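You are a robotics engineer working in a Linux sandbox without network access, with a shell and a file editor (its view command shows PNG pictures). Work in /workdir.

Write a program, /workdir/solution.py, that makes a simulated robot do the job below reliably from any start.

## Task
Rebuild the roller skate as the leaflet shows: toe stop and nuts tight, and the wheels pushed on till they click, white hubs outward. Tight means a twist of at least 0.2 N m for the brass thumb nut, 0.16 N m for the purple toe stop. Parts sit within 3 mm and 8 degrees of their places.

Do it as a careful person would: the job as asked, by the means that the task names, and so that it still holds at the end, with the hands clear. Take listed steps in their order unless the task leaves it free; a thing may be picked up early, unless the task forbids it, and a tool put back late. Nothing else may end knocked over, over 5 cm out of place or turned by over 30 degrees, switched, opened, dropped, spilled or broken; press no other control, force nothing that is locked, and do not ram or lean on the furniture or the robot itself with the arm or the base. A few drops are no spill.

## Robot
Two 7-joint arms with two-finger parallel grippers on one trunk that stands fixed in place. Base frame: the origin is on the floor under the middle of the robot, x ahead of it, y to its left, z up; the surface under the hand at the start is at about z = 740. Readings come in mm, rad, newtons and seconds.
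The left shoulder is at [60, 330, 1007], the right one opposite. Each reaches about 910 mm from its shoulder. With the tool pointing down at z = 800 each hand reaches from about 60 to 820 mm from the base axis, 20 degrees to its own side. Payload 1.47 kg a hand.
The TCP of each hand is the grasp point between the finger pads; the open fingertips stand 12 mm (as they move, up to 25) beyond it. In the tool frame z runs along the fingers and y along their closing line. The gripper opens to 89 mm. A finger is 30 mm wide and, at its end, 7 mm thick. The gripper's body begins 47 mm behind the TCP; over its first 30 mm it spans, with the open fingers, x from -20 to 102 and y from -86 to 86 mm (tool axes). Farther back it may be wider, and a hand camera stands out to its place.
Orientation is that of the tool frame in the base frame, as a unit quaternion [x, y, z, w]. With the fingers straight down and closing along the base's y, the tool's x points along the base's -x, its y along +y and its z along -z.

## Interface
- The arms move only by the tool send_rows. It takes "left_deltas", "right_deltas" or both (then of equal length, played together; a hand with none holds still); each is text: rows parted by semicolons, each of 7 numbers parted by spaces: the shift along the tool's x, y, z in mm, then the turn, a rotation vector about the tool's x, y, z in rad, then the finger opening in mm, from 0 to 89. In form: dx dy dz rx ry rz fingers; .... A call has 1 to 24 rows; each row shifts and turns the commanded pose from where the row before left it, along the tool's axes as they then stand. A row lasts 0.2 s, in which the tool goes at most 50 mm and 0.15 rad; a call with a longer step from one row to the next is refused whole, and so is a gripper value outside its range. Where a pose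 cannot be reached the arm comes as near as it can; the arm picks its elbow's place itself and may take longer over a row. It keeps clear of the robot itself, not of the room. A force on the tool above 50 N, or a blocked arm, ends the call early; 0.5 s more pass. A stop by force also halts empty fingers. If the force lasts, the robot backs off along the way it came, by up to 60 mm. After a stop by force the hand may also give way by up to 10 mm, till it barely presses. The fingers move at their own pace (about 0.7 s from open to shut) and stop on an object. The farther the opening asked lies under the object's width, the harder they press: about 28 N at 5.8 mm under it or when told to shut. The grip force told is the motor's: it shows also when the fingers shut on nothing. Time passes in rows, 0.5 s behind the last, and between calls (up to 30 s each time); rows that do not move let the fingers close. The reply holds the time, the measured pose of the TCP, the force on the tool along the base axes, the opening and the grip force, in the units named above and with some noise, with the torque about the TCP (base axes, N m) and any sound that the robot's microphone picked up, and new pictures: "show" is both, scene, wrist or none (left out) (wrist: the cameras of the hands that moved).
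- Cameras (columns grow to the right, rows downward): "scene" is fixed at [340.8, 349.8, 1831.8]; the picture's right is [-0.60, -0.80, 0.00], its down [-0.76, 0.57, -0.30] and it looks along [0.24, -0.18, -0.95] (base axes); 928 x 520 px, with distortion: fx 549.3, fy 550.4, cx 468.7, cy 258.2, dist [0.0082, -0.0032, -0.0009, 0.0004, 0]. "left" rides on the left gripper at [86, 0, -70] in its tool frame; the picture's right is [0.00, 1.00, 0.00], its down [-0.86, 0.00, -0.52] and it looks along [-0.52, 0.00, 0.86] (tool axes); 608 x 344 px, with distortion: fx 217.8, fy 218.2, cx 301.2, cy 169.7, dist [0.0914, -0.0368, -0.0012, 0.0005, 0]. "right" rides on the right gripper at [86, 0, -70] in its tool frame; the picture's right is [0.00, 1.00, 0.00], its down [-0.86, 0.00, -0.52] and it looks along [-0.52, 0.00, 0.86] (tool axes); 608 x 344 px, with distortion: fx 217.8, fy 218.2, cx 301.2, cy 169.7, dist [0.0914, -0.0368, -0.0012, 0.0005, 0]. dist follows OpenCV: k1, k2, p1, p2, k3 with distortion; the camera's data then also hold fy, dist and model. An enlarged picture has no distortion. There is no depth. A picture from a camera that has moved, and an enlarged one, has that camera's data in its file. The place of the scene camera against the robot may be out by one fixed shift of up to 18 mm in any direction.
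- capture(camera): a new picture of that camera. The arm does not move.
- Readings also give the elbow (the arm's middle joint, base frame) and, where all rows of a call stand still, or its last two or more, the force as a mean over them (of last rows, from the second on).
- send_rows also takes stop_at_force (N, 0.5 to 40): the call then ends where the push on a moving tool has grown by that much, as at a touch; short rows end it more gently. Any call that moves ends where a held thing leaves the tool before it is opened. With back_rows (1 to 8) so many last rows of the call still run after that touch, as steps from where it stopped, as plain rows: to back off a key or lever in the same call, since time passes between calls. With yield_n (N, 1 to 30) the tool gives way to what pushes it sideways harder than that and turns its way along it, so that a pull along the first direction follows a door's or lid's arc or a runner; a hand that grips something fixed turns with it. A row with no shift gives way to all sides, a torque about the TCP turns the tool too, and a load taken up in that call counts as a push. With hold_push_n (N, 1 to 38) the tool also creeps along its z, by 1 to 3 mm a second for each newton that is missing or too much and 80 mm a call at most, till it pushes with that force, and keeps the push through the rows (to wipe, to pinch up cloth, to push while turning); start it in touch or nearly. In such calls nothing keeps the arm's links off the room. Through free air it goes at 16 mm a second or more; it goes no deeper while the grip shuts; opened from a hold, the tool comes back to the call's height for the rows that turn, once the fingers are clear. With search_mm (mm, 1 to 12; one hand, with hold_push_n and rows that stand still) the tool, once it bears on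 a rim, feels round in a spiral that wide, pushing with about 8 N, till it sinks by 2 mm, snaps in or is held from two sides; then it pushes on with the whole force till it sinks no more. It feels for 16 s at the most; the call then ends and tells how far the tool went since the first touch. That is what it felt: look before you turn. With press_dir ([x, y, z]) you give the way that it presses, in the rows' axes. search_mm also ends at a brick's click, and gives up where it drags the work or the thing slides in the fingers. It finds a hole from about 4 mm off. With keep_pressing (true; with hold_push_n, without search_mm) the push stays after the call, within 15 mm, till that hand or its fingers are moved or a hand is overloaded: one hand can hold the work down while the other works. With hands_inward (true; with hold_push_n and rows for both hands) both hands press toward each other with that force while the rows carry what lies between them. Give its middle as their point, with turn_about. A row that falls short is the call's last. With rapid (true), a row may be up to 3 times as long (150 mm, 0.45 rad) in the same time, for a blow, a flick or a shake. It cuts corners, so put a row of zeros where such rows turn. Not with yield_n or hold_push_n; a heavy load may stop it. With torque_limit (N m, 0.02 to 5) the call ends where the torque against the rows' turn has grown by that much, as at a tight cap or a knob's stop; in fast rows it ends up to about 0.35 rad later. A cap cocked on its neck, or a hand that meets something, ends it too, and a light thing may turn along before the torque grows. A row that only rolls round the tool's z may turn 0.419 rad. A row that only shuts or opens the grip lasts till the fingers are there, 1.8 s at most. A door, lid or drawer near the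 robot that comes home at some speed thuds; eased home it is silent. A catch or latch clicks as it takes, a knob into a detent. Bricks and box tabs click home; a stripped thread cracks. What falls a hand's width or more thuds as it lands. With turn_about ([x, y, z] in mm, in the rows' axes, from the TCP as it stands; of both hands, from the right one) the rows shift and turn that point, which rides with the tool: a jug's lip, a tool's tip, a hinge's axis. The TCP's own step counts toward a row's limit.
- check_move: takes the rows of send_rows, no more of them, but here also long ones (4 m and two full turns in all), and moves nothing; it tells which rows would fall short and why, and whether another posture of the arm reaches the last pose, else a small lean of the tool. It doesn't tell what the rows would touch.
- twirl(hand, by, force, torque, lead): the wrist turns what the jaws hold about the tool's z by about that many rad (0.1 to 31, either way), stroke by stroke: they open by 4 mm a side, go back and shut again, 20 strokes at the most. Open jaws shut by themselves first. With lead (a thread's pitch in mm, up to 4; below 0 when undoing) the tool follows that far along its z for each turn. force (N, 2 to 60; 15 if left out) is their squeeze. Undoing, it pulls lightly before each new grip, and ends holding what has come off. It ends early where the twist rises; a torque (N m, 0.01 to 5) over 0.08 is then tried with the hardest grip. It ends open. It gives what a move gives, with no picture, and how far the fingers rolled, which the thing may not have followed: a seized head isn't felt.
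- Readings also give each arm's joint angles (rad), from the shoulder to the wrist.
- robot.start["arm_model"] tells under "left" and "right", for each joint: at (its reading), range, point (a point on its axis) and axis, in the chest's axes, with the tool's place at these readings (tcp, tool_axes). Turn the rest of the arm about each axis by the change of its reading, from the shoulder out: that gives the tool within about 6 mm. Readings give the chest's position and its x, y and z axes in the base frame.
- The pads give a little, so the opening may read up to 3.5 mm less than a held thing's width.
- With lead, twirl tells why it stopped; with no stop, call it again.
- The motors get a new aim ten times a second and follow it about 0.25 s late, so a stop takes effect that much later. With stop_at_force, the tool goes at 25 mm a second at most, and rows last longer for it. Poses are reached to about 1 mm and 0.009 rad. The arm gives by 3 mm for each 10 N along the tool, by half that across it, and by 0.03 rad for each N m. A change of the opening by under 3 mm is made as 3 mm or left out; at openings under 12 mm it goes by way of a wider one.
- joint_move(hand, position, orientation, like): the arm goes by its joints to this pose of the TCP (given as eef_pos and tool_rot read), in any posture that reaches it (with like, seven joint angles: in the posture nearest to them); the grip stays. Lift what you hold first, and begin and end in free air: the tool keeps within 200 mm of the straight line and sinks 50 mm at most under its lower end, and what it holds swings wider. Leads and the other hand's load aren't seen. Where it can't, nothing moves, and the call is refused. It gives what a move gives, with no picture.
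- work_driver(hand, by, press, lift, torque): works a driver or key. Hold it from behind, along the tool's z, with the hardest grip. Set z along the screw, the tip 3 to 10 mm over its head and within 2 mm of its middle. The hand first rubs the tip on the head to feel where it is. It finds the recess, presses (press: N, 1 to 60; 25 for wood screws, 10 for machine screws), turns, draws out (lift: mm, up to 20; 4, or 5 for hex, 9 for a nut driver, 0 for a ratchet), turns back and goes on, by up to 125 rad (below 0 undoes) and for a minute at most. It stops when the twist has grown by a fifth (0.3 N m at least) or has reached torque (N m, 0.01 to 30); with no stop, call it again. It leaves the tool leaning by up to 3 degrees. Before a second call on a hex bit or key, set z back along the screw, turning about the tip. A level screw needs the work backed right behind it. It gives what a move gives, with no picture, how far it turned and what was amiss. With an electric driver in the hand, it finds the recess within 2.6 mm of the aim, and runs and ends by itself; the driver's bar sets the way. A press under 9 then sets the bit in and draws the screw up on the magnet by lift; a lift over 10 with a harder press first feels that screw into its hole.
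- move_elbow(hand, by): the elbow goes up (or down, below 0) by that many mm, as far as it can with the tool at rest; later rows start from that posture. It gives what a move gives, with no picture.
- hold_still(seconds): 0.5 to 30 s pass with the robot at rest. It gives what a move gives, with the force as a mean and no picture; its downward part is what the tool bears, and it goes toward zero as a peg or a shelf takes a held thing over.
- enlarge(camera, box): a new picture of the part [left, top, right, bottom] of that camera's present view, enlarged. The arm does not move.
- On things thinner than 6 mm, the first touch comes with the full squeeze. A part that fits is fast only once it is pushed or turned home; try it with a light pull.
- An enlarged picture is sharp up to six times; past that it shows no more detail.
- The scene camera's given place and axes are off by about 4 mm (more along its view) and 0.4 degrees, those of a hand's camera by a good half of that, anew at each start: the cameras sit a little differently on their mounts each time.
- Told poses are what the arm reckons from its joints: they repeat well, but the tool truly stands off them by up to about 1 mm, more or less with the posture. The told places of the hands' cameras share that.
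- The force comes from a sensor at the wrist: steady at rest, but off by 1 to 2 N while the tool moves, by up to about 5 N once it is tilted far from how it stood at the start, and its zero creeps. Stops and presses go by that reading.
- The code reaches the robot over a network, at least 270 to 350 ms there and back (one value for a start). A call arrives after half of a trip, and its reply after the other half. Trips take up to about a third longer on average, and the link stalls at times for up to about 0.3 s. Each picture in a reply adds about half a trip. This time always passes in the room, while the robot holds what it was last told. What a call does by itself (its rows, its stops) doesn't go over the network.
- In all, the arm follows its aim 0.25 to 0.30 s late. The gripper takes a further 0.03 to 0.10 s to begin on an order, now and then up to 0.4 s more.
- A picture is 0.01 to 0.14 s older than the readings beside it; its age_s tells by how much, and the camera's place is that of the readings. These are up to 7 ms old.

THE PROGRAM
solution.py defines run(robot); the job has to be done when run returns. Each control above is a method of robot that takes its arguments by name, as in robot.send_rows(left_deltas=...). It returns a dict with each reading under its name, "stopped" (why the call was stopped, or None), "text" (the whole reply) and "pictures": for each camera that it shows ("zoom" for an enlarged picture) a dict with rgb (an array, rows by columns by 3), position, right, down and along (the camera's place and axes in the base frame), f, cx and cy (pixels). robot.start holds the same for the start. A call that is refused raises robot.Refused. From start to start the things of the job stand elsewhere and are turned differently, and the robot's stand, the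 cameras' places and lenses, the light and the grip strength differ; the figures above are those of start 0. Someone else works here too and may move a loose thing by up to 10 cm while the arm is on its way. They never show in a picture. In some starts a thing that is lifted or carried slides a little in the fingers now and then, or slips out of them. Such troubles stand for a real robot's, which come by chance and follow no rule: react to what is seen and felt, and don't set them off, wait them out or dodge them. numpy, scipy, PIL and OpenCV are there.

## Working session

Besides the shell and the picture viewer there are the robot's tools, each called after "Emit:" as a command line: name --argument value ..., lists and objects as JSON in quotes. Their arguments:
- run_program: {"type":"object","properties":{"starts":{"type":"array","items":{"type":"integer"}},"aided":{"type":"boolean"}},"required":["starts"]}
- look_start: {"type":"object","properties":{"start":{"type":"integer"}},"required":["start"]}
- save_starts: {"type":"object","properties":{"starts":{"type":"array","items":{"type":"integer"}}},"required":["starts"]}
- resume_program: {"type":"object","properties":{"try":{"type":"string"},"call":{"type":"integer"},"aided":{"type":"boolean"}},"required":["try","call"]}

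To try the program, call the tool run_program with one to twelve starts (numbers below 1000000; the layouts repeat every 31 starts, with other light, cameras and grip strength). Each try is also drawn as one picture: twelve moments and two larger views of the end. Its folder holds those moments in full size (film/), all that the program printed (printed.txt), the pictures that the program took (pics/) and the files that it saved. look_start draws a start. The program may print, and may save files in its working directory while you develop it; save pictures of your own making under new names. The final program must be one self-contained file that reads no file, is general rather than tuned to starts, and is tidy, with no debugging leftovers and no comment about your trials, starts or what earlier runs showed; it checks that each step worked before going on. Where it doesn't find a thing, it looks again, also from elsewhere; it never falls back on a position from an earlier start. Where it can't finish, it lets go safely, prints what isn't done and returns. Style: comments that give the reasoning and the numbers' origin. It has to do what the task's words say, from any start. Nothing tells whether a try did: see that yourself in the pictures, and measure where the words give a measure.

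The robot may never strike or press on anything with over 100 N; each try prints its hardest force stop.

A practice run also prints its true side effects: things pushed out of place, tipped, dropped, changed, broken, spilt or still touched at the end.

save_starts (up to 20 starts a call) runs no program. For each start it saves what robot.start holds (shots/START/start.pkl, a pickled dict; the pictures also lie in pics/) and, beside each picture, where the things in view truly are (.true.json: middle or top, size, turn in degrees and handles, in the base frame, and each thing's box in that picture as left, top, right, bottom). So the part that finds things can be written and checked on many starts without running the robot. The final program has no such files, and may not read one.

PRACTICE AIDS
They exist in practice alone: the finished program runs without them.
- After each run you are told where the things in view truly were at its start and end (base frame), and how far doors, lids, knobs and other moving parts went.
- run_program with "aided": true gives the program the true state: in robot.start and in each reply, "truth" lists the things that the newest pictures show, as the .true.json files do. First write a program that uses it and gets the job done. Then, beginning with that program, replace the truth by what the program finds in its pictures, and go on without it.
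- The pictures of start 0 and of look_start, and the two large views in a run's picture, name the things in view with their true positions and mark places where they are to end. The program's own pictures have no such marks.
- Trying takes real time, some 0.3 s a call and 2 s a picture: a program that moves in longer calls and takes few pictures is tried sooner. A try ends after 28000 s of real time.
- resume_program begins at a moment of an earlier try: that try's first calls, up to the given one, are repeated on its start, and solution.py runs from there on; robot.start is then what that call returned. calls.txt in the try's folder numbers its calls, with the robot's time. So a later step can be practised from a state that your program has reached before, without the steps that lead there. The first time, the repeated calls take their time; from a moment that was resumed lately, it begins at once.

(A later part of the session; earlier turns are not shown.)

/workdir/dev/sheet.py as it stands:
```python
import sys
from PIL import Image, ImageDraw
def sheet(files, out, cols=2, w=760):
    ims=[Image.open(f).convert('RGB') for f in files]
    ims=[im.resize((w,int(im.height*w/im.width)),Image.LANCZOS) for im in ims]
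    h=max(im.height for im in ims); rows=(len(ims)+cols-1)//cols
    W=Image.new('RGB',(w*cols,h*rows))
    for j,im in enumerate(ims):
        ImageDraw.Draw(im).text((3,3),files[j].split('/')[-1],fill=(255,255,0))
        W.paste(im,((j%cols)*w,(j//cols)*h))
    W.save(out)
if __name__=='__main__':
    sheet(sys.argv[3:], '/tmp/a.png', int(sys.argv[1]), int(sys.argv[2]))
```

View /workdir/runs/060_start111/film.png

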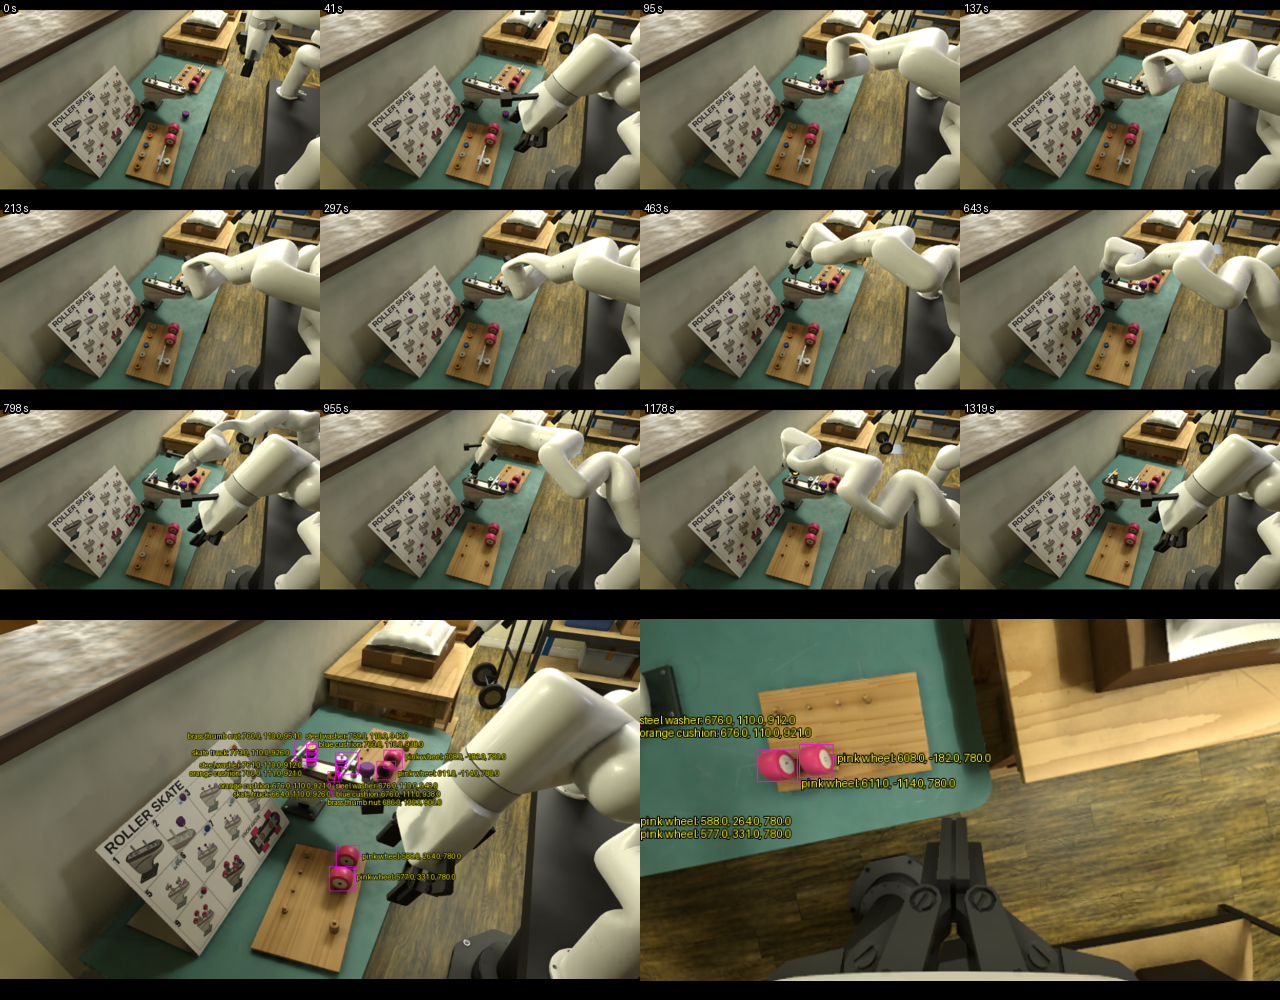

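```bash
cd /workdir/dev; ls ../runs/060_start111/*.jpg | tail -6; python3 sheet.py 2 640 $(ls ../runs/060_start111/*.jpg | tail -6); grep '^1274.4' ../runs/060_start111/log.txt; grep '^714.0' ../runs/059_start115/log.txt; grep -v '^[0-9 ]' ../runs/059_start115/log.txt | grep -v -E '^==|^CHECK|^calib|^board|^skate'; cat off.py; cat models.py | grep -v '#D$'
```

```text
../runs/060_start111/f042_pick_brass_thumb_nut.jpg
../runs/060_start111/f043_sight_front_brass_thumb_nut.jpg
../runs/060_start111/f044_wide_brass_thumb_nut.jpg
../runs/060_start111/f045_stray_brass_thumb_nut.jpg
../runs/060_start111/f046_stray2_brass_thumb_nut.jpg
../runs/060_start111/f047_stray2_brass_thumb_nut.jpg
1274.4 r press<slide_on<attempt p[674.6 103.7 993.1] F[1.1 0.4 0.6] M[-0.1   0.15  0.12] g0.0 q0.2 0.7 0.4 1.2 0.4 0.8 -1.1 the right tool went since the first touch: [1.3, 1.6, 0.6] stops so far: 1, the hardest at 50 N stopped in row 2 (right hand): the force on the tool passed its limit at 50 N (the readings are from after the stop); the commanded pose is now the measured one
714.0 l press<slide_on<attempt p[757.4 108.  990.8] F[ 3.7 -3.1 -0.3] M[-0.15 -0.17 -0.01] g25.6 q0.6 0.8 -0.2 1.1 -0.6 1.1 1.4 stops so far: 1, the hardest at 50 N stopped in row 2 (left hand): the force on the tool passed its limit at 50 N (the readings are from after the stop); the commanded pose is now the measured one
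Done: the skate is rebuilt.
import sys,glob,json,re,time
from PIL import Image
src=''.join(open(f'/workdir/dev/{n}.py').read() for n in 'geo models arm plan job dbg stub harness'.split()); exec(src)
m=open('/workdir/dev/meas.py').read(); exec(m[m.index('def pic'):m.index('def tool_axes')]); exec(m[m.index('def pfit'):])
class R: Refused=Exception
def loadv(f):
    rgb,eye,axes,fo,c,dist,scr,poses=pickle.load(open(f,'rb'))[:8]
    v=View(dict(rgb=rgb,f=fo[0],fy=fo[1],cx=c[0],cy=c[1],dist=dist),pose(eye,axes.T),[Solid(*s) for s in scr])
    if scr:
        gap=np.linalg.norm(scr[0][0][:3,3]-scr[4][0][:3,3])-7.5; v.gap=gap
        v.T=scr[0][0]@inverse(finger_solids(gap,0.8)[0].T)
    return v,poses
def kind_of(f):
    return [k for k in KINDS.values() if k.name.replace(' ','_') in f][0]


# ---------------------------------------------------------------- the kit
# Sizes are those of the kit's parts, measured with the hand cameras.

TABLE_Z = 740.0     # the task's height of the top; every grip and fit measures its own heights
PLATE_HEIGHT = 160.0
BOARD_THICKNESS = 10.0

# Skate frame: the middle of the plate's top between the kingpins, x toward the heel, z up.
KINGPIN_X = {'front': -42.0, 'rear': 42.0}
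SEAT_TOP, KINGPIN_TOP = 8.0, 58.0
STUD_X, BOSS_TOP, STUD_TOP = -111.0, 14.0, 26.0


def skate_shape():
    solids = [box((-121, 103), (-19.6, 19.6), (-3, 0)),
              post(10.7, 0, BOSS_TOP - 0.4, STUD_X), post(4, BOSS_TOP, STUD_TOP - 1.3, STUD_X),
              post(3, BOSS_TOP, STUD_TOP, STUD_X, drawn=False),
              # sole, boot and stand matter only as things to keep clear of
              post(44, -45, -4, -88, drawn=False), box((-88, 122), (-46, 46), (-45, -4), False),
              box((-108, 0), (-34, 34), (-62, -45), False), box((-50, 0), (-38, 38), (-95, -45), False),
              box((0, 122), (-47, 47), (-PLATE_HEIGHT, -45), False)]
    circles = [(STUD_X, 0, STUD_TOP, 3.0)]
    for x in KINGPIN_X.values():
        cup = x + math.copysign(36, x)
        solids += [post(12.2, 0, SEAT_TOP - 0.5, x), post(4.55, SEAT_TOP, 46, x),
                   post(4.87, 46, KINGPIN_TOP - 1.3, x), post(4, 46, KINGPIN_TOP, x, drawn=False),
                   post(8, 0, 13.8, cup)]
        circles += [(x, 0, KINGPIN_TOP, 4.0), (cup, 0, 13.8, 5.7)]
    return Shape(solids, circles)


SKATE = skate_shape()


class Kind:
    """One sort of part. `width` is what the fingers span.

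    `ups` are the directions in its own frame that can point up as it lies on a level top.
    """

    def __init__(self, name, shape, width, height, colour, ups=(Z, X)):
        self.name, self.shape, self.width, self.height = name, shape, width, height
        self.colour, self.ups, self.two_sided = colour, unit(ups), len(ups) > 2
        self.skin = skin(shape.solids, 6)
        self.middle = self.skin.mean(0)
        self.radius = np.linalg.norm(self.skin - self.middle, axis=1).max()

    def lying(self, up, at, yaw=0.0):
        """Its pose with its middle over the point `at` and its lowest point as high as that."""
        R = spin(yaw * Z) @ frame(up).T
        return pose(at - R @ self.middle * (1, 1, 0) - (self.skin @ up).min() * Z, R)

    def lies(self, at):
        """All its poses at rest there, close enough together that one of them fits."""
        yaws = np.radians(np.arange(0, 360, 6))
        return [self.lying(up, at, yaw) for up in self.ups
                for yaw in (yaws if self is TRUCK or abs(up[2]) < 1 else [0])]

    def tumbles(self, T):
        """Poses in the place of T that it can take when it leans on something; a truck keeps its axle's bearing."""
        rolls = np.radians(np.arange(0, 360, 30))
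        if self is not TRUCK:
            return [pose(T[:3, 3], spin(yaw * Z) @ spin(rad(tilt) * Y))
                    for yaw in rolls for tilt in range(15, 180 if self is TOE_STOP else 90, 20)]
        return [pose(apply(T, AXLE) - R @ AXLE, R) for end in (-1, 1) for pitch in (-0.4, 0, 0.4) for roll in rolls
                for R in [spin((bearing(T[:3, 1]) + end * math.pi / 2) * Z) @ spin(pitch * X) @ spin(roll * Y)]]


def ring(name, height, radius, flat, chamfer, colour, drawn=True, ups=(Z, X)):
    """`flat` is the radius of its faces; over the height `chamfer` it widens from there to the full radius."""
    end, bore = height / 2, 5.33
    shape = Shape([post(radius, chamfer - end, end - chamfer, drawn=drawn, bore=bore),
                   post(flat, -end, end, drawn=False, bore=bore)],
                  [(0, 0, z, r) for z in (-end, end) for r in (bore, flat)])
    return Kind(name, shape, 2 * radius, height, colour, ups)


# Round parts have their origin in the middle and z along the hole: up on the skate, or outward for a wheel.
OVER = pose(R=spin(math.pi * X))
WASHER = ring('steel washer', 5.0, 13.4, 12.7, 0.75, 'steel')
ORANGE = ring('orange cushion', 12.0, 12.4, 11.95, 0.8, 'warm', 'outline')
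BLUE = ring('blue cushion', 11.0, 12.35, 11.95, 0.9, 'blue', 'outline')
NUT = ring('brass thumb nut', 11.0, 13.0, 12.8, 0.6, 'warm', 'outline', (Z, X, -Z))
TOE_STOP = Kind('toe stop', Shape([post(19, -4, 12.6), post(15.8, 0, 15.5, drawn=False),  # rubber, chamfer, cone
                                   post(19, -15.5, -4, taper=0.7)],
                                  [(0, 0, 15.5, 15.8), (0, 0, -15.5, 5.0)]),
                38.0, 31.0, 'purple', (Z, X, -Z))
WHEEL = Kind('wheel', Shape([post(26.85, -11.8, 11.8, drawn='outline'),  # tread, then the rounded sides
                             post(25.1, -15, 15, drawn=False)],
                            [(0, 0, z, r) for z in (-15, 15) for r in (25.1, 17)]  # the sides' rims, hubs and bore
                            + [(0, 0, -15, 5.4), (0, 0, 15, 4.1)]),
             54.0, 30.0, 'pink', (Z, X, -Z))

# Truck frame: the middle of its ring, x toward the pivot, y along the axle.
AXLE_X, AXLE_Z, TUBE_END, AXLE_END = 24.0, 12.0, 35.5, 63.3
AXLE, WHEEL_SEAT = np.array([AXLE_X, 0, AXLE_Z]), 36.0
TRUCK = Kind('truck', Shape([post(14.58, -3, 3, bore=5.45),
                             rod(6.9, (AXLE_X, -TUBE_END, AXLE_Z), (AXLE_X, TUBE_END, AXLE_Z)),
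                             rod(3.8, (AXLE_X, -AXLE_END, AXLE_Z), (AXLE_X, AXLE_END, AXLE_Z)),
                             box((28, 41), (-11.2, 11.2), (-2, 14)),  # block, link to the ring, pivot
                             box((12, 30), (-8, 8), (-3, 3), False),
                             post(3.6, -22, 0, 36, drawn='outline')], [(0, 0, s, 5.45) for s in (-3, 3)]),
             14.0, 6.0, 'steel',
             # upright on its stand; off that it rests on pivot, ring and one axle end, on its block, or upside down
             (Z, (0.39, 0.43, 0.81), (0.39, -0.43, 0.81), -X, (0.38, 0, -0.92)))


def board_layout(side):
    """The parts on a board and the board itself, from its top under the blue cushion, x away from the wheels.

    side: +1 where the nut lies toward +y, -1 for the mirror image. Washers and the truck stand on raised pegs.
    """
    parts = [(kind, pose((0, side * y, z))) for kind, y, z in
             ((WASHER, -110, 10.5), (ORANGE, -55, 6), (BLUE, 0, 5.5), (WASHER, 55, 10.5), (NUT, 113, 5.5))]
    parts.append((TRUCK, pose((-117, side * 68, 27.2))))
    parts += [(WHEEL, pose((-105, side * y, 30), frame(side * Y))) for y in (-113, -45)]
    solids = [box((-148, 38.5), (side * -143, side * 153), (-BOARD_THICKNESS, 0))]
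    pegs = ((7, 8, 0, -110), (4, 17, 0, -110), (4, 12, 0, -55), (4, 12, 0, 0), (7, 8, 0, 55), (4, 17, 0, 55),
            (11, 24, -117, 68), (4, 35, -117, 68))
    solids += [post(radius, 0, top, x, side * y, drawn=False) for radius, top, x, y in pegs]
    solids += [box((x - 2.5, x + 2.5), (side * y - 21, side * y + 21), (0, 6), False)  # the wheels' rails
               for x in (-120, -90) for y in (-113, -45)]
    return parts, Shape(solids)


# ---------------------------------------------------------------- the hand
# Tool frame. The figures are the task's, with the outline filled in from pictures of the hand.

OPEN = 89.0


def fingertip(gap):
    """How far the fingertips stand beyond the TCP: they swing on 55 mm links, from 12 mm (open) to 25."""
    return math.sqrt(55 ** 2 - (gap / 2 - 9) ** 2) - 30


def finger_solids(gap, pad=0.0):
    g, tip = gap / 2, fingertip(gap)
    return [box((-half - pad, half + pad), (s * (g + y0 - pad), s * (g + y1 + pad)), (tip + z0, tip + z1 + pad))
            for s in (-1, 1) for half, y0, y1, z0, z1 in
            ((15, 0, 7.5, -38, 0), (15, 5, 14, -42, -12), (12, 2, 25, -57, -36), (10, 10, 52, -100, -52))]


HAND_BODY = [box((-20, 20), (-45, 45), (-77, -47)), box((-32, 32), (-50, 50), (-135, -77)),
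             post(44, -290, -135), box((-62, -30), (-18, 18), (-118, -72)),
             box((72, 103), (-15, 15), (-98, -64)), rod(7, (30, 0, -120), (86, 0, -80))]


def pads_shape(gap):
    """The fingertips as the hand's own camera sees them: a rubber pad on a plate."""
    g, tip = gap / 2, fingertip(gap)
    return Shape([box((-15, 15), (s * (g + y0), s * (g + y1)), (tip - 70, tip + z1))
                  for s in (-1, 1) for y0, y1, z1 in ((0, 2, -1.0), (2.2, 7.6, -0.15))])


# ---------------------------------------------------------------- finding things

# Hue from and to (degrees), saturation from and to, brightness from and to.
COLOURS = {'pink': (325, 363, 0.45, 1, 0.15, 1), 'purple': (268, 322, 0.3, 1, 0.1, 1),
           'blue': (195, 250, 0.3, 1, 0.1, 1), 'orange': (12, 30, 0.7, 1, 0.25, 1),
           'wood': (26, 46, 0.4, 0.85, 0.2, 1), 'steel': (0, 360, 0, 0.55, 0.1, 1),
           'warm': (5, 70, 0.25, 1, 0.1, 1)}  # orange and brass as they look in any light; their sizes differ


def has_colour(rgb, name):
    hsv = cv2.cvtColor(np.atleast_2d(rgb).reshape(1, -1, 3).astype(np.float32) / 255, cv2.COLOR_RGB2HSV)
    h, s, v = hsv[0].T
    h0, h1, s0, s1, v0, v1 = COLOURS[name]
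    return (((h - h0) % 360 <= h1 - h0) & (s >= s0) & (s <= s1) & (v >= v0) & (v <= v1)).reshape(np.shape(rgb)[:-1])


def colours_at(view, points):
    """The picture's colours where these points are; black outside it."""
    uv = view.project(points).astype(np.float32)
    flat = uv.reshape(-1, uv.shape[-2], 2) if uv.ndim > 2 else uv[None]
    return cv2.remap(view.rgb, flat[..., 0], flat[..., 1], cv2.INTER_LINEAR).reshape(uv.shape[:-1] + (3,))


def blobs(view, colour, z, least, most):
    """Patches of a colour whose area at the height z lies between the two (mm²): their middles at that height."""
    mask = cv2.morphologyEx(has_colour(view.rgb, colour).astype(np.uint8), cv2.MORPH_CLOSE, np.ones((3, 3)))
    _, _, stats, middles = cv2.connectedComponentsWithStats(mask)
    found = [(stat[cv2.CC_STAT_AREA], view.on_level(uv, z)) for stat, uv in zip(stats[1:], middles[1:]) if stat[4] > 4]
    found = [(area * view.pixel_size(p) ** 2, p) for area, p in found if np.hypot(*p[:2]) < 1150]
    return [p for area, p in sorted(found, key=lambda f: -f[0]) if least < area < most]


def spot_boards(view):
    """Boards in a picture as (score, pose, side): from each blue patch, the turn that puts the rest in place."""
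    z = TABLE_Z + BOARD_THICKNESS
    yaws = np.radians(np.arange(0, 360, 2))
    turns = Rotation.from_rotvec(yaws[:, None] * Z).as_matrix()
    patch = np.array([(x, y, 0) for x in (-8, 0, 8) for y in (-8, 0, 8)])
    signs = [('pink', patch + (-105, -113, 35)), ('pink', patch + (-105, -45, 35)), ('orange', patch + (0, -55, 12)),
             ('wood', np.array([(x, y, 0) for x in (-45, 28) for y in (-125, -60, 20, 85, 140)]))]
    found = []
    for blue in blobs(view, 'blue', z + BLUE.height, 150, 900)[:8]:
        origin = np.r_[blue[:2], z]
        for side in (-1, 1):
            placing = (turns * (1, side, 1)).transpose(0, 2, 1)
            score = np.mean([has_colour(colours_at(view, origin + points @ placing), colour).mean(1)
                             for colour, points in signs], 0)
            score = sum(np.roll(score, k) for k in range(-2, 3)) / 5
            found.append((float(score.max()), pose(origin, turns[score.argmax()]), side))
    return sorted((f for f in found if f[0] > 0.55), key=lambda f: -f[0])


def strangeness(view, kind, point, boards, known):
    """How much each pixel round the point looks like a stray part, from 0 to 1.

    It must have the part's colour, lie on no `known` solid, and differ in tint from the boards, from the table
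    and from what is usual round it. Tints are ratios of red, green and blue, which shadows hardly change.
    """
    size = view.pixel_size(point)
    light = np.log(cv2.GaussianBlur(view.rgb, (0, 0), 1).astype(np.float32) + 12)
    tint = np.clip(128 + 100 * (light - light.mean(2, keepdims=True)), 0, 255).astype(np.uint8)
    usual = [cv2.medianBlur(tint, 2 * min(int(55 / size), 100) + 1)]  # over twice a wheel's width
    for margin in (-20, 20):  # along the boards' edges: on the wood, and on the table
        rim = skin([box((-148 - margin, 38 + margin), (-148 - margin, 148 + margin), (-1, 0))], 12)
        rim = rim[(np.abs(rim[:, 0] + 55) > 92 + margin) | (np.abs(rim[:, 1]) > 147 + margin)]
        uv = view.project(np.concatenate([apply(board, rim) for board in boards]))
        uv = uv[view.inside(uv)].astype(int)
        usual += [np.median(tint[uv[:, 1], uv[:, 0]], 0)] if len(uv) > 10 else []
    unlike = np.min([np.linalg.norm(np.float32(tint) - other, axis=2) for other in usual], 0)
    unlike = np.clip(unlike / 12 - 0.5, 0, 1)  # steel, the faintest, differs by 12 to 30
    strange = np.float32(unlike * has_colour(view.rgb, kind.colour))
    for solid in known + view.screens:
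        hull = cv2.convexHull(np.clip(view.project(skin([solid], 10)), -3000, 3000).astype(np.int32))
        cv2.fillConvexPoly(strange, hull, 0)
    return cv2.morphologyEx(strange, cv2.MORPH_OPEN, np.ones((math.ceil(3.5 / size),) * 2))  # edges mix two tints


def suspects(view, strange, kind, point):
    """Up to six strange lumps within 170 mm of the point, at its height; the near ones count for more."""
    size, lumps = view.pixel_size(point), []
    blurred = cv2.GaussianBlur(strange, (0, 0), 7 / size)
    while blurred.max() > 0.12:
        _, most, _, at = cv2.minMaxLoc(blurred)
        spot = view.on_level(at, point[2])
        lumps.append((np.linalg.norm(spot - point), most, spot))
        cv2.circle(blurred, at, int((kind.radius + 10) / size), 0.0, -1)
    return [spot for away, _, spot in sorted(lumps, key=lambda lump: lump[0] / 300 - lump[1]) if away < 170][:6]


def white_side_out(view, T):
    """A wheel's pose with z toward its white hub: T itself, unless the picture clearly shows otherwise."""
    side = math.copysign(1, (view.eye - T[:3, 3]) @ T[:3, 2])
    face = T[:3, 3] + side * WHEEL.height / 2 * T[:3, 2]
    rings = np.array([circle(face, T[:3, :3], r, r / 12)[0] for r in (12, 21)])  # 75 points each on hub and tyre
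    hidden = np.any([finger.hides(view.eye, ring) for finger in view.screens for ring in rings], 0)
    seen = view.inside(view.project(rings)).all(0) & ~hidden
    if side * unit(view.eye - face) @ T[:3, 2] < 0.2 or seen.sum() < 20:
        return T
    hub, tyre = np.median(colours_at(view, rings[:, seen]), 1)
    # A white hub is about as green as the pink beside it is red; a black one a fifth, or with a sheen nearly half.
    return T @ OVER if (hub[1] < 0.5 * tyre[0] if side > 0 else hub[1] > 0.62 * tyre[0]) else T
```

View /tmp/a.png

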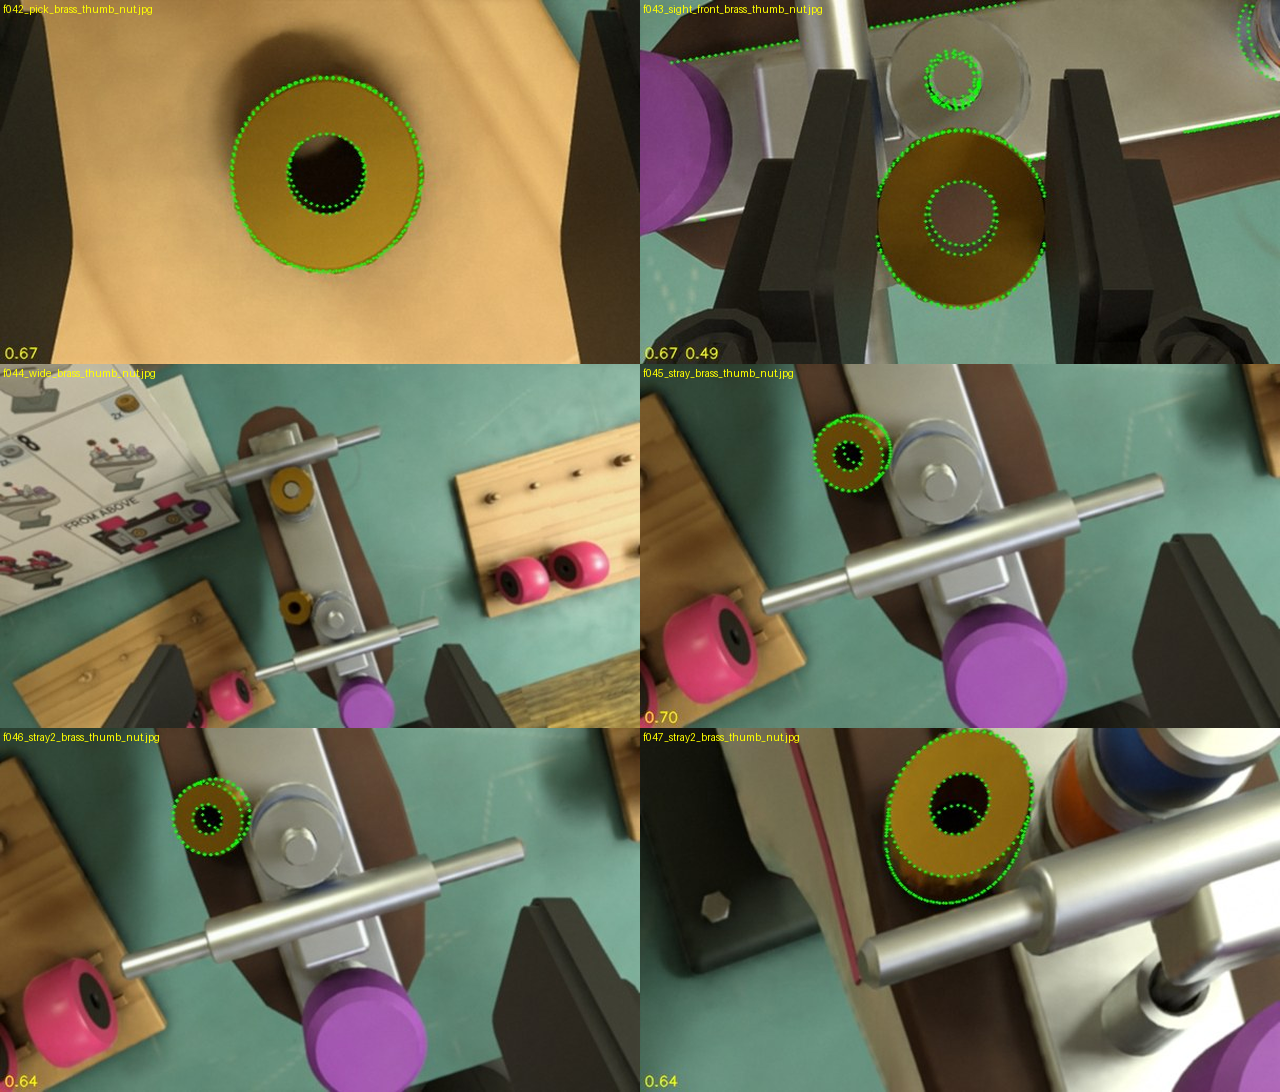

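```bash
cd /workdir/dev; grep -h -B8 '^  room' ../runs/0[3-6]*/log.txt | grep 'two looks' | sed 's/[][]/ /g' | awk '$6>850' | cut -c1-150 | head -30; echo; grep -l 'slipped out' ../runs/0[3-6]*/log.txt | wc -l; cat ../runs/0[3-6]*/log.txt | grep -c 'slipped out'; cat t56.py; cat stub.py harness.py | head -120; nproc
```

```text
  two looks 0.28  676.09 110.06 929.47   -0.  0.  1.  leaning 0.35  675.9  110.2  928.55   -0.17 -0.    0.99 
  two looks 0.21  673.96 109.7  920.53   -0. -0.  1.  leaning 0.28  673.39 109.84 920.63   -0.56  0.03  0.83 
  two looks 0.28  784.87 135.95 938.78    1. -0.  0.  leaning 0.21  787.13 135.87 939.88    1.   -0.   -0.01 
  two looks 0.31  655.82 133.79 948.59    1. -0.  0.  leaning 0.41  654.97 133.89 948.91   -0.82 -0.02  0.58 
  two looks 0.3  677.22 109.7  933.88   -0.  0.  1.  leaning 0.34  676.74 110.41 933.39   -0.28  0.09  0.95 
  two looks 0.28  784.87 135.32 938.2     1. -0.  0.  leaning 0.29  784.91 135.31 938.26    1.   -0.    0.01 
  two looks 0.51  759.76 110.69 955.1     0. -0.  1.  leaning 0.52  759.82 110.57 954.93    0.03 -0.03  1.   
  two looks 0.49  759.26 110.51 954.76    0. -0.  1.  leaning 0.5  759.31 110.48 954.8     0.02 -0.01  1.   
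  two looks 0.51  674.42 110.01 943.64   -0.  0.  1.  leaning 0.42  672.6  109.45 942.68   -0.37  0.06  0.93 
  two looks 0.24  766.12 134.23 929.1     1.  0. -0.  leaning 0.25  766.21 134.08 929.11    1.   -0.   -0.04 
  two looks 0.2  743.77  81.64 898.85    1. -0.  0.  leaning 0.19  743.06  83.06 899.07    0.99  0.   -0.13 
  two looks 0.49  759.42 110.4  955.13    0. -0.  1.  leaning 0.51  759.49 110.37 955.21    0.03 -0.01  1.   
  two looks 0.22  765.76 134.14 928.59    1.  0. -0.  leaning 0.25  766.71 132.69 928.13   -0.99  0.01  0.14 
  two looks 0.15  737.21  83.49 911.4     1.  0. -0.  leaning 0.27  734.11  79.59 910.49   -0.83 -0.02  0.55 
  two looks 0.15  699.74 133.65 908.82    1. -0.  0.  leaning 0.14  700.35 135.46 908.65   -1.    0.    0.04 
  two looks 0.17  776.23 137.66 899.      1.  0. -0.  leaning 0.24  776.31 137.67 898.59    1.   -0.    0.05 
  two looks 0.19  752.32  81.91 899.45    1.  0. -0.  leaning 0.2  740.35  83.13 899.61   -0.99 -0.    0.12 
  two looks 0.31  652.2   84.27 937.07    1.  0. -0.  leaning 0.27  651.45  86.49 939.48   -0.96  0.01  0.28 
  two looks 0.17  735.19 135.54 910.73   1. 0. 0.  leaning 0.22  741.3  139.16 910.88   -0.85 -0.    0.53 
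  two looks 0.24  777.72 136.39 897.36    1. -0.  0.  leaning 0.29  777.82 135.95 897.73    1.   -0.   -0.06 
  two looks 0.29  761.03 108.71 932.91    0. -0.  1.  leaning 0.34  761.35 108.55 932.47   -0.36 -0.02  0.93 
  two looks 0.17  769.64 121.45 907.96    1.  0. -0.  leaning 0.3  765.25 111.37 906.2    -0.78  0.01  0.63 
  two looks 0.28  693.24 123.28 948.9    -1.    0.05  0.07  leaning 0.27  691.58 122.71 949.32   -1.    0.03  0.09 
  two looks 0.27  672.5  109.66 901.07    0.02 -0.    1.    leaning 0.25  684.28  89.97 886.65    1.    0.01 -0.03 
  two looks 0.31  765.03 109.38 919.86    0.09 -0.02  1.    leaning 0.31  803.29 110.5  948.89   -0.99 -0.14  0.02 
  two looks 0.44  637.03 110.97 921.96    1. -0.  0.  leaning 0.43  635.96 120.72 922.29   -0.98 -0.    0.22 
  two looks 0.49  717.09 182.66 945.54    1. -0.  0.  leaning 0.55  715.92 181.34 945.74    1.   -0.   -0.06 
  two looks 0.23  766.76  88.38 928.07    1. -0. -0.  leaning 0.25  778.18  94.73 928.31   -0.97 -0.    0.24 
  two looks 0.53   556.76 -398.86  965.92   -0. -0.  1.  leaning 0.59   556.77 -398.8   966.01   -0.03 -0.01  1.   
  two looks 0.55   556.81 -398.85  964.89   -0.  0.  1.  leaning 0.6   556.46 -398.6   963.36   -0.04  0.03  1.   

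33
75
exec(open('/workdir/dev/off.py').read())
fs = sorted(glob.glob('../runs/055_start96/v*stray2*blue*'))[:2]
views = [loadv(f)[0] for f in fs]; T = loadv(fs[0])[1][0]
along = (T[:3, 3] - views[0].eye) / (T[2, 3] - views[0].eye[2])
for h in range(-10, 4, 2):
    G = shifted(T, h * along)
    s, F = best_fit(BLUE.shape, [G], views, (3, 3, 0.01, .005, .005, .1))
    print(h, round(s, 2), F[:3, 3], [round(best_fit(BLUE.shape, [F], [v], (0.01,) * 6)[0], 2) for v in views], [best_fit(BLUE.shape, [F], [v], (3, 3, 0.01, .005, .005, .1)) [1][:3, 3] for v in views])

def stub_survey(job, start):
    import json, glob
    L = {}
    for f in glob.glob(f'/workdir/shots/{start}/pics/*.true.json'):
        for t in json.load(open(f))['things']: L[(t['name'], tuple(t['centre']))] = t
    job.skate = pose((718.8, 109.7, 902)) if start != 19 else pose((580, -425, 900.3), spin(rad(-43) * Z))
    nuts = [np.array(k[1]) for k in L if k[0] == 'brass thumb nut']; blues = [np.array(k[1]) for k in L if k[0] == 'blue cushion']
    for b in blues:
        n = min(nuts, key=lambda n: np.linalg.norm(n - b)); side = 1 if (inverse(job.skate) @ np.r_[b, 1])[1] > 0 else -1
        T = pose((b[0], b[1], 750), spin((bearing(n - b) - side * math.pi / 2) * Z))
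        parts, shape = board_layout(side)
        job.boards.append(T); job.fixtures += shape.placed(T); job.parts += [Part(k, T @ P) for k, P in parts]
    job.parts.append(Part(TOE_STOP, pose((528, -20, 755)) if start != 19 else pose((380, -400, 755))))

HOLD = False
PROBE = False
STEPS, MORE = 8, 0.15
class Counting:
    def __init__(self, robot, start, n): self._r, self.start, self.n = robot, start, n
    def __getattr__(self, name):
        f = getattr(self._r, name)
        if name == 'Refused': return f
        def call(**kw):
            self.n += 1
            return f(**kw)
        return call
KINDS = {k.name: k for k in (WASHER, ORANGE, BLUE, NUT, TOE_STOP, WHEEL, TRUCK)}
def checkpoint(job):
    st = dict(n=job.robot.n, start=job.robot.start, skate=job.skate, fixtures=[(s.T, s.half, s.is_round) for s in job.fixtures], boards=job.boards,
              parts=[(p.kind.name, p.T, job.slots.index(p.slot) if p.slot else None, p.last, p.last[:3, 3]) for p in job.parts],
              fast=[s.fast for s in job.slots], arms=[(a.aim, a.mount, a.opening) for a in job.arms], busy=job.arms.index(job.busy) if job.busy else None)
    pickle.dump(st, open(f'ck{job.robot.n}.pkl', 'wb')); print('CHECKPOINT', job.robot.n)
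def restore(robot, file, live=True):
    st = pickle.load(open(file, 'rb'))
    job = Job(Counting(robot, st['start'], st['n']))
    job.skate = st['skate']
    if 'boards' not in st:
        stub_survey(job, 0); job.skate = st['skate']
        st['parts'] = [p + (q.home, q.near) for p, q in zip(st['parts'], job.parts)]; job.parts = []
    else:
        job.boards = st['boards']
        for T, side in zip(job.boards, (1, -1)): job.fixtures += board_layout(side)[1].placed(T)
    for name, T, k, home, near in st['parts']:
        p = Part(KINDS[name], home); job.parts.append(p); p.T, p.last = T, T if T is not None else pose(near)
        if k is not None: p.slot = job.slots[k]; p.slot.part = p
    for s, f in zip(job.slots, st.get('fast', [bool(s.part) for s in job.slots])): s.fast = f
    for a, s in zip(job.arms, st['arms']):
        a.aim, a.mount, a.opening = s
        if live: a.send([np.zeros(6)])
    job.busy = None if st['busy'] is None else job.arms[st['busy']]
    return job
def find_checkpoint(robot):
    import glob
    if robot.start['time'] < 1: return ''
    best = []
    for f in glob.glob('/workdir/runs/*/ck*.pkl'):
        n = int(f.split('ck')[-1][:-4])
        try: lines = open(os.path.dirname(f) + '/calls.txt').read().splitlines()
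        except OSError: continue
        t = [float(l.split()[1]) for l in lines if l.split()[0] == str(n)]
        if t and abs(t[0] - robot.start['time']) < 60:
            st = pickle.load(open(f, 'rb'))
            best.append((sum(np.linalg.norm(a[0][:3, 3] - robot.start[s + '_eef_pos']) for a, s in zip(st['arms'], ('left', 'right'))) + 0.1 * abs(t[0] - robot.start['time']), f))
    print('NOTE resuming', min(best))
    assert min(best)[0] < 8
    return min(best)[1]
2
```

```bash
cd /workdir/dev; cat dbg.py; grep -l 'drag(' t*.py; cat t50.py | head -60
```

```text
import pickle, os, time as _time
np.set_printoptions(precision=2, suppress=True, linewidth=200)
TRACE = [True]
_n = [0]
_seen = set()
def trace(arm, reply):
    if not TRACE[0] or not hasattr(arm, 'aim'): return
    import inspect
    names = [f.function for f in inspect.stack(0)[2:6]]
    names = [n for n in names if n not in ('send', 'run', '<module>')][:3]
    extra = [l for l in reply['text'].split('\n') if not l.startswith(('left_', 'right_', 'time', 'chest', 'left joints allow', 'right joints allow'))]
    print(f"{reply['time']:.1f} {arm.name[0]} {'<'.join(names)} p{arm.T[:3,3].round(1)} F{arm.force} M{arm.torque} g{arm.gap} q{' '.join('%.1f' % v for v in arm.joints)}", *extra)
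def save_fit(name, view, items, note=''):
    im = view.rgb.copy()
    for it in items:
        _, uv, n = view.outline(it[0], it[1], it[2] if len(it) > 2 else (), spacing=6)
        for u in uv[view.inside(uv)]:
            cv2.circle(im, tuple(int(round(a * 16)) for a in u), 14, (0, 255, 0), -1, cv2.LINE_AA, 4)
    cv2.putText(im, note, (4, im.shape[0] - 6), 0, 0.45, (255, 255, 0), 1, cv2.LINE_AA)
    _n[0] += 1
    pickle.dump((view.rgb, view.eye, view.axes, view.f, view.centre, view.dist, [(s.T, s.half, s.is_round) for s in view.screens], [it[1] for it in items]), open(f'v{_n[0]:03d}_{name}.pkl'.replace(' ', '_'), 'wb'))
    cv2.imwrite(f'f{_n[0]:03d}_{name}.jpg'.replace(' ', '_'), im[..., ::-1], [cv2.IMWRITE_JPEG_QUALITY, 88])
def deg(R): return np.degrees(rotvec_of(R[:3, :3]))
t41.py
exec(open('/workdir/dev/off.py').read())
import random
for run in ('052_start20','047_start50'):
  f=sorted(glob.glob(f'/workdir/runs/{run}/ck*.pkl'),key=lambda f:int(f.split('ck')[-1][:-4]))[0]
  for yaws in ((0,0),(6,6),(-6,6),(6,-6),(-6,-6)):
    job=restore(R(),f,live=False); out=[]; y=list(yaws)
    for slot in job.slots:
        c=[min(map(first,job.places(a,slot,GRIPS[slot.kind]))) for a in job.arms]
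        out.append('%.1f'%min(c))
        part=[p for p in job.parts if p.kind is slot.kind and not p.slot][0]; seat=job.seat(slot)
        part.T,part.slot,slot.part=turned(seat,rad(y.pop())*Z if slot.kind is TRUCK else 0*Z,seat[:3,3]),slot,part
    print(run,yaws,*out)
```

```bash
cd /workdir/dev; cat t41.py; for f in $(grep -l 'slipped out' ../runs/0[45]*/log.txt); do grep -v -E '^[0-9]+\.[0-9] ' $f | awk -v f=$(basename $(dirname $f)) '/slipped out/{s=$0; n=1} n&&/^==/{print f, substr(s,1,34), "|", substr($0,1,90); n=0}'; done | cut -c1-170
```

```text
exec(open('/workdir/dev/off.py').read())
job=restore(R(),'/workdir/runs/034_start17/ck300.pkl',live=False)
class Stop(Exception): pass
def take(*a): raise Stop
job.take=take; job.use=take
v,poses=loadv('/workdir/runs/034_start17/v063_stray2_truck.pkl')
part=[p for p in job.parts if p.kind is TRUCK and not p.slot][0]; part.T=poses[0]
slot=[s for s in job.slots if not s.part][0]
t0=time.time()
try: job.turn_over(part,slot)
except Stop: pass
print(time.time()-t0); t0=time.time(); part.T=poses[0]
try: job.drag(part,MORE_GRIPS[TRUCK]+ODD_GRIPS[TRUCK])
except Stop: pass
print(time.time()-t0)
040_start10 rear brass thumb nut: the brass th | == rear brass thumb nut: left cost 6.36 from [755.83 526.36 755.53] z [ 0.47 -0.17 -0.86] 
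040_start10 rear brass thumb nut: the brass th | == rear brass thumb nut: left cost 7.37 from [759.76 110.69 955.1 ] z [ 0.63  0.11 -0.76] 
040_start10 rear brass thumb nut: the brass th | == rear brass thumb nut: left cost 8.02 from [759.26 110.51 954.76] z [ 0.47 -0.17 -0.86] 
040_start10 rear brass thumb nut: the brass th | == rear brass thumb nut: right cost 10.06 from [ 781.17 -329.75  756.37] z [ 0.75  0.13 -0
041_start10 rear brass thumb nut: the brass th | == rear brass thumb nut: left cost 6.36 from [753.29 517.85 755.51] z [ 0.47 -0.17 -0.87] 
041_start10 front brass thumb nut: the brass t | == front brass thumb nut: left cost 4.80 from [691.4  363.1  755.51] z [ 0.32  0.38 -0.87]
041_start10 front brass thumb nut: the brass t | == turn: drag brass thumb nut left 5.3 [644.16 246.84 766.28] [-35.   0.   0.] [ 0.04  0.0
042_start11 rear brass thumb nut: the brass th | == rear brass thumb nut: left cost 6.38 from [704.2  452.49 755.51] z [ 0.38 -0.32 -0.87] 
042_start11 front brass thumb nut: the brass t | == front brass thumb nut: right cost 8.39 from [ 682.65 -336.02  755.51] z [ 0.32  0.38 -0
043_start13 rear left wheel: the wheel slipped | == rear left wheel: left cost 3.61 from [591.27 270.06 780.71] z [ 0.17 -0.02 -0.98] -> [ 
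043_start13 front right wheel: the wheel slipp | == front right wheel: left cost 5.30 from [596.08 353.1  770.7 ] z [ 0.86 -0.   -0.5 ] -> 
047_start38 rear orange cushion: the orange cu | == rear orange cushion: left cost 3.14 from [ 678.11 -132.16  756.77] z [ 0.32 -0.56 -0.77
047_start40 rear blue cushion: the blue cushio | == rear blue cushion: right cost 3.19 from [ 725.67 -222.37  756.14] z [ 0.4   0.66 -0.64]
047_start50 front left wheel: the wheel slippe | == front left wheel: right cost 6.40 from [ 376.21 -421.95  766.73] z [ 0.55  0.17 -0.82] 
049_start33 rear truck: the truck slipped out  | == rear truck: right cost 4.56 from [ 670.6  -334.26  777.88] z [ 0.33  0.57 -0.75] -> [ 0
049_start39 front left wheel: the wheel slippe | == front left wheel: left cost 3.69 from [524.4  255.1  779.87] z [ 0.17 -0.01 -0.98] -> [
053_start20 front blue cushion: the blue cushi | == front blue cushion: right cost 2.41 from [ 752.31 -199.88  755.5 ] z [ 0.47 -0.17 -0.87
053_start20 front left wheel: the wheel slippe | == turn over wheel: right cost 10.26 w 54.0 z [ 0.55  0.66 -0.5 ] [ 658.71  -46.73 1022.7 
053_start20 front left wheel: the wheel slippe | == turn over wheel: right cost 10.38 w 54.0 z [ 0.49  0.59 -0.65] [ 657.93  113.27 1021.03
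053_start42 front brass thumb nut: the brass t | == front brass thumb nut: left cost 6.80 from [ 642.15 -134.15  756.64] z [ 0.5   0.   -0.
053_start46 rear truck: the truck slipped out  | == rear truck: left cost 2.41 from [599.17 401.75 777.99] z [ 0.3  -0.24 -0.93] -> [ 0.34 
054_start46 front blue cushion: the blue cushi | == front blue cushion: right cost 2.39 from [ 708.26 -155.53  755.51] z [ 0.47 -0.17 -0.87
054_start46 rear brass thumb nut: the brass th | == rear brass thumb nut: right cost 10.39 from [ 654.26 -365.74  756.08] z [ 0.42  0.64 -0
054_start46 rear brass thumb nut: the brass th | == rear brass thumb nut: right cost 15.32 from [ 700.43 -163.02  755.51] z [-0.13  0.75 -0
054_start46 front left wheel: the wheel slippe | == front left wheel: left cost 8.29 from [601.07 324.47 769.8 ] z [ 0.59  0.66 -0.47] -> [
055_start96 front orange cushion: the orange c | == front orange cushion: right cost 2.54 from [ 740.69 -192.17  756.01] z [ 0.32  0.56 -0.
055_start96 front blue cushion: the blue cushi | == front blue cushion: right cost 5.11 from [ 681.83 -195.24  761.87] z [ 0.47  0.17 -0.87
055_start96 front blue cushion: the blue cushi | == front blue cushion: right cost 5.17 from [ 693.17 -188.82  755.51] z [ 0.47  0.17 -0.87
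055_start99 front truck: the truck slipped out | == front truck: right cost 5.00 from [ 590.21 -310.99  760.43] z [ 0.05 -0.4  -0.92] -> [ 
058_start102 rear truck: the truck slipped out  | == rear truck: left cost 2.43 from [522.9  509.86 778.14] z [ 0.36 -0.12 -0.93] -> [ 0.34 
058_start104 front brass thumb nut: the brass t | == front brass thumb nut: right cost 8.36 from [ 694.81 -333.36  755.51] z [ 0.32  0.38 -0
058_start104 front brass thumb nut: the brass t | == front brass thumb nut: right cost 8.55 from [ 699.21 -337.85  755.5 ] z [ 0.64 -0.   -0
058_start104 rear left wheel: the wheel slipped | == rear left wheel: left cost 4.14 from [589.1  233.21 780.87] z [-0.03 -0.42 -0.91] -> [ 
058_start108 rear brass thumb nut: the brass th | == rear brass thumb nut: left cost 6.92 from [648.83 299.85 755.51] z [ 0.5  -0.   -0.87] 
058_start108 rear left wheel: the wheel slipped | == rear left wheel: left cost 3.61 from [585.91 289.89 780.67] z [ 0.12 -0.25 -0.96] -> [ 
059_start111 rear truck: the truck slipped out  | == rear truck: left cost 3.62 from [ 589.84 -293.94  778.05] z [ 0.45 -0.36 -0.81] -> [ 0.
059_start111 rear left wheel: the wheel slipped | == rear left wheel: left cost 3.92 from [590.37 262.02 781.  ] z [ 0.07 -0.42 -0.91] -> [ 
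059_start112 front brass thumb nut: the brass t | == front brass thumb nut: right cost 4.23 from [ 556.77 -398.8   966.01] z [ 0.07 -0.51 -0
059_start112 front brass thumb nut: the brass t | == front brass thumb nut: right cost 4.38 from [ 556.81 -398.85  964.89] z [-0.03 -0.34 -0
059_start112 front brass thumb nut: the brass t | == front brass thumb nut: right cost 4.96 from [ 556.56 -398.56  963.27] z [ 0.03  0.12 -0
059_start112 front brass thumb nut: the brass t | == front brass thumb nut: right cost 5.86 from [ 556.1  -398.63  963.28] z [ 0.04 -0.06 -1
059_start117 rear brass thumb nut: the brass th | == rear brass thumb nut: left cost 5.96 from [759.89 111.33 963.24] z [ 0.47 -0.17 -0.87] 
059_start127 lower front steel washer: the stee | == lower front steel washer: right cost 2.12 from [ 720.8  -139.96  760.52] z [ 0.56 -0.32
059_start127 rear truck: the truck slipped out  | == rear truck: left cost 3.29 from [594.32 607.26 754.89] z [ 0.66  0.24 -0.71] -> [ 0.49 
059_start127 front blue cushion: the blue cushi | == front blue cushion: right cost 3.44 from [ 738.29 -171.77  755.53] z [ 0.32 -0.38 -0.86
059_start128 front right wheel: the wheel slipp | == front right wheel: right cost 3.71 from [590.22 -98.35 776.7 ] z [ 0.02  0.57 -0.82] ->
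059_start128 front left wheel: the wheel slippe | == front left wheel: left cost 5.12 from [597.5  384.31 765.02] z [ 0.64 -0.   -0.77] -> [
```

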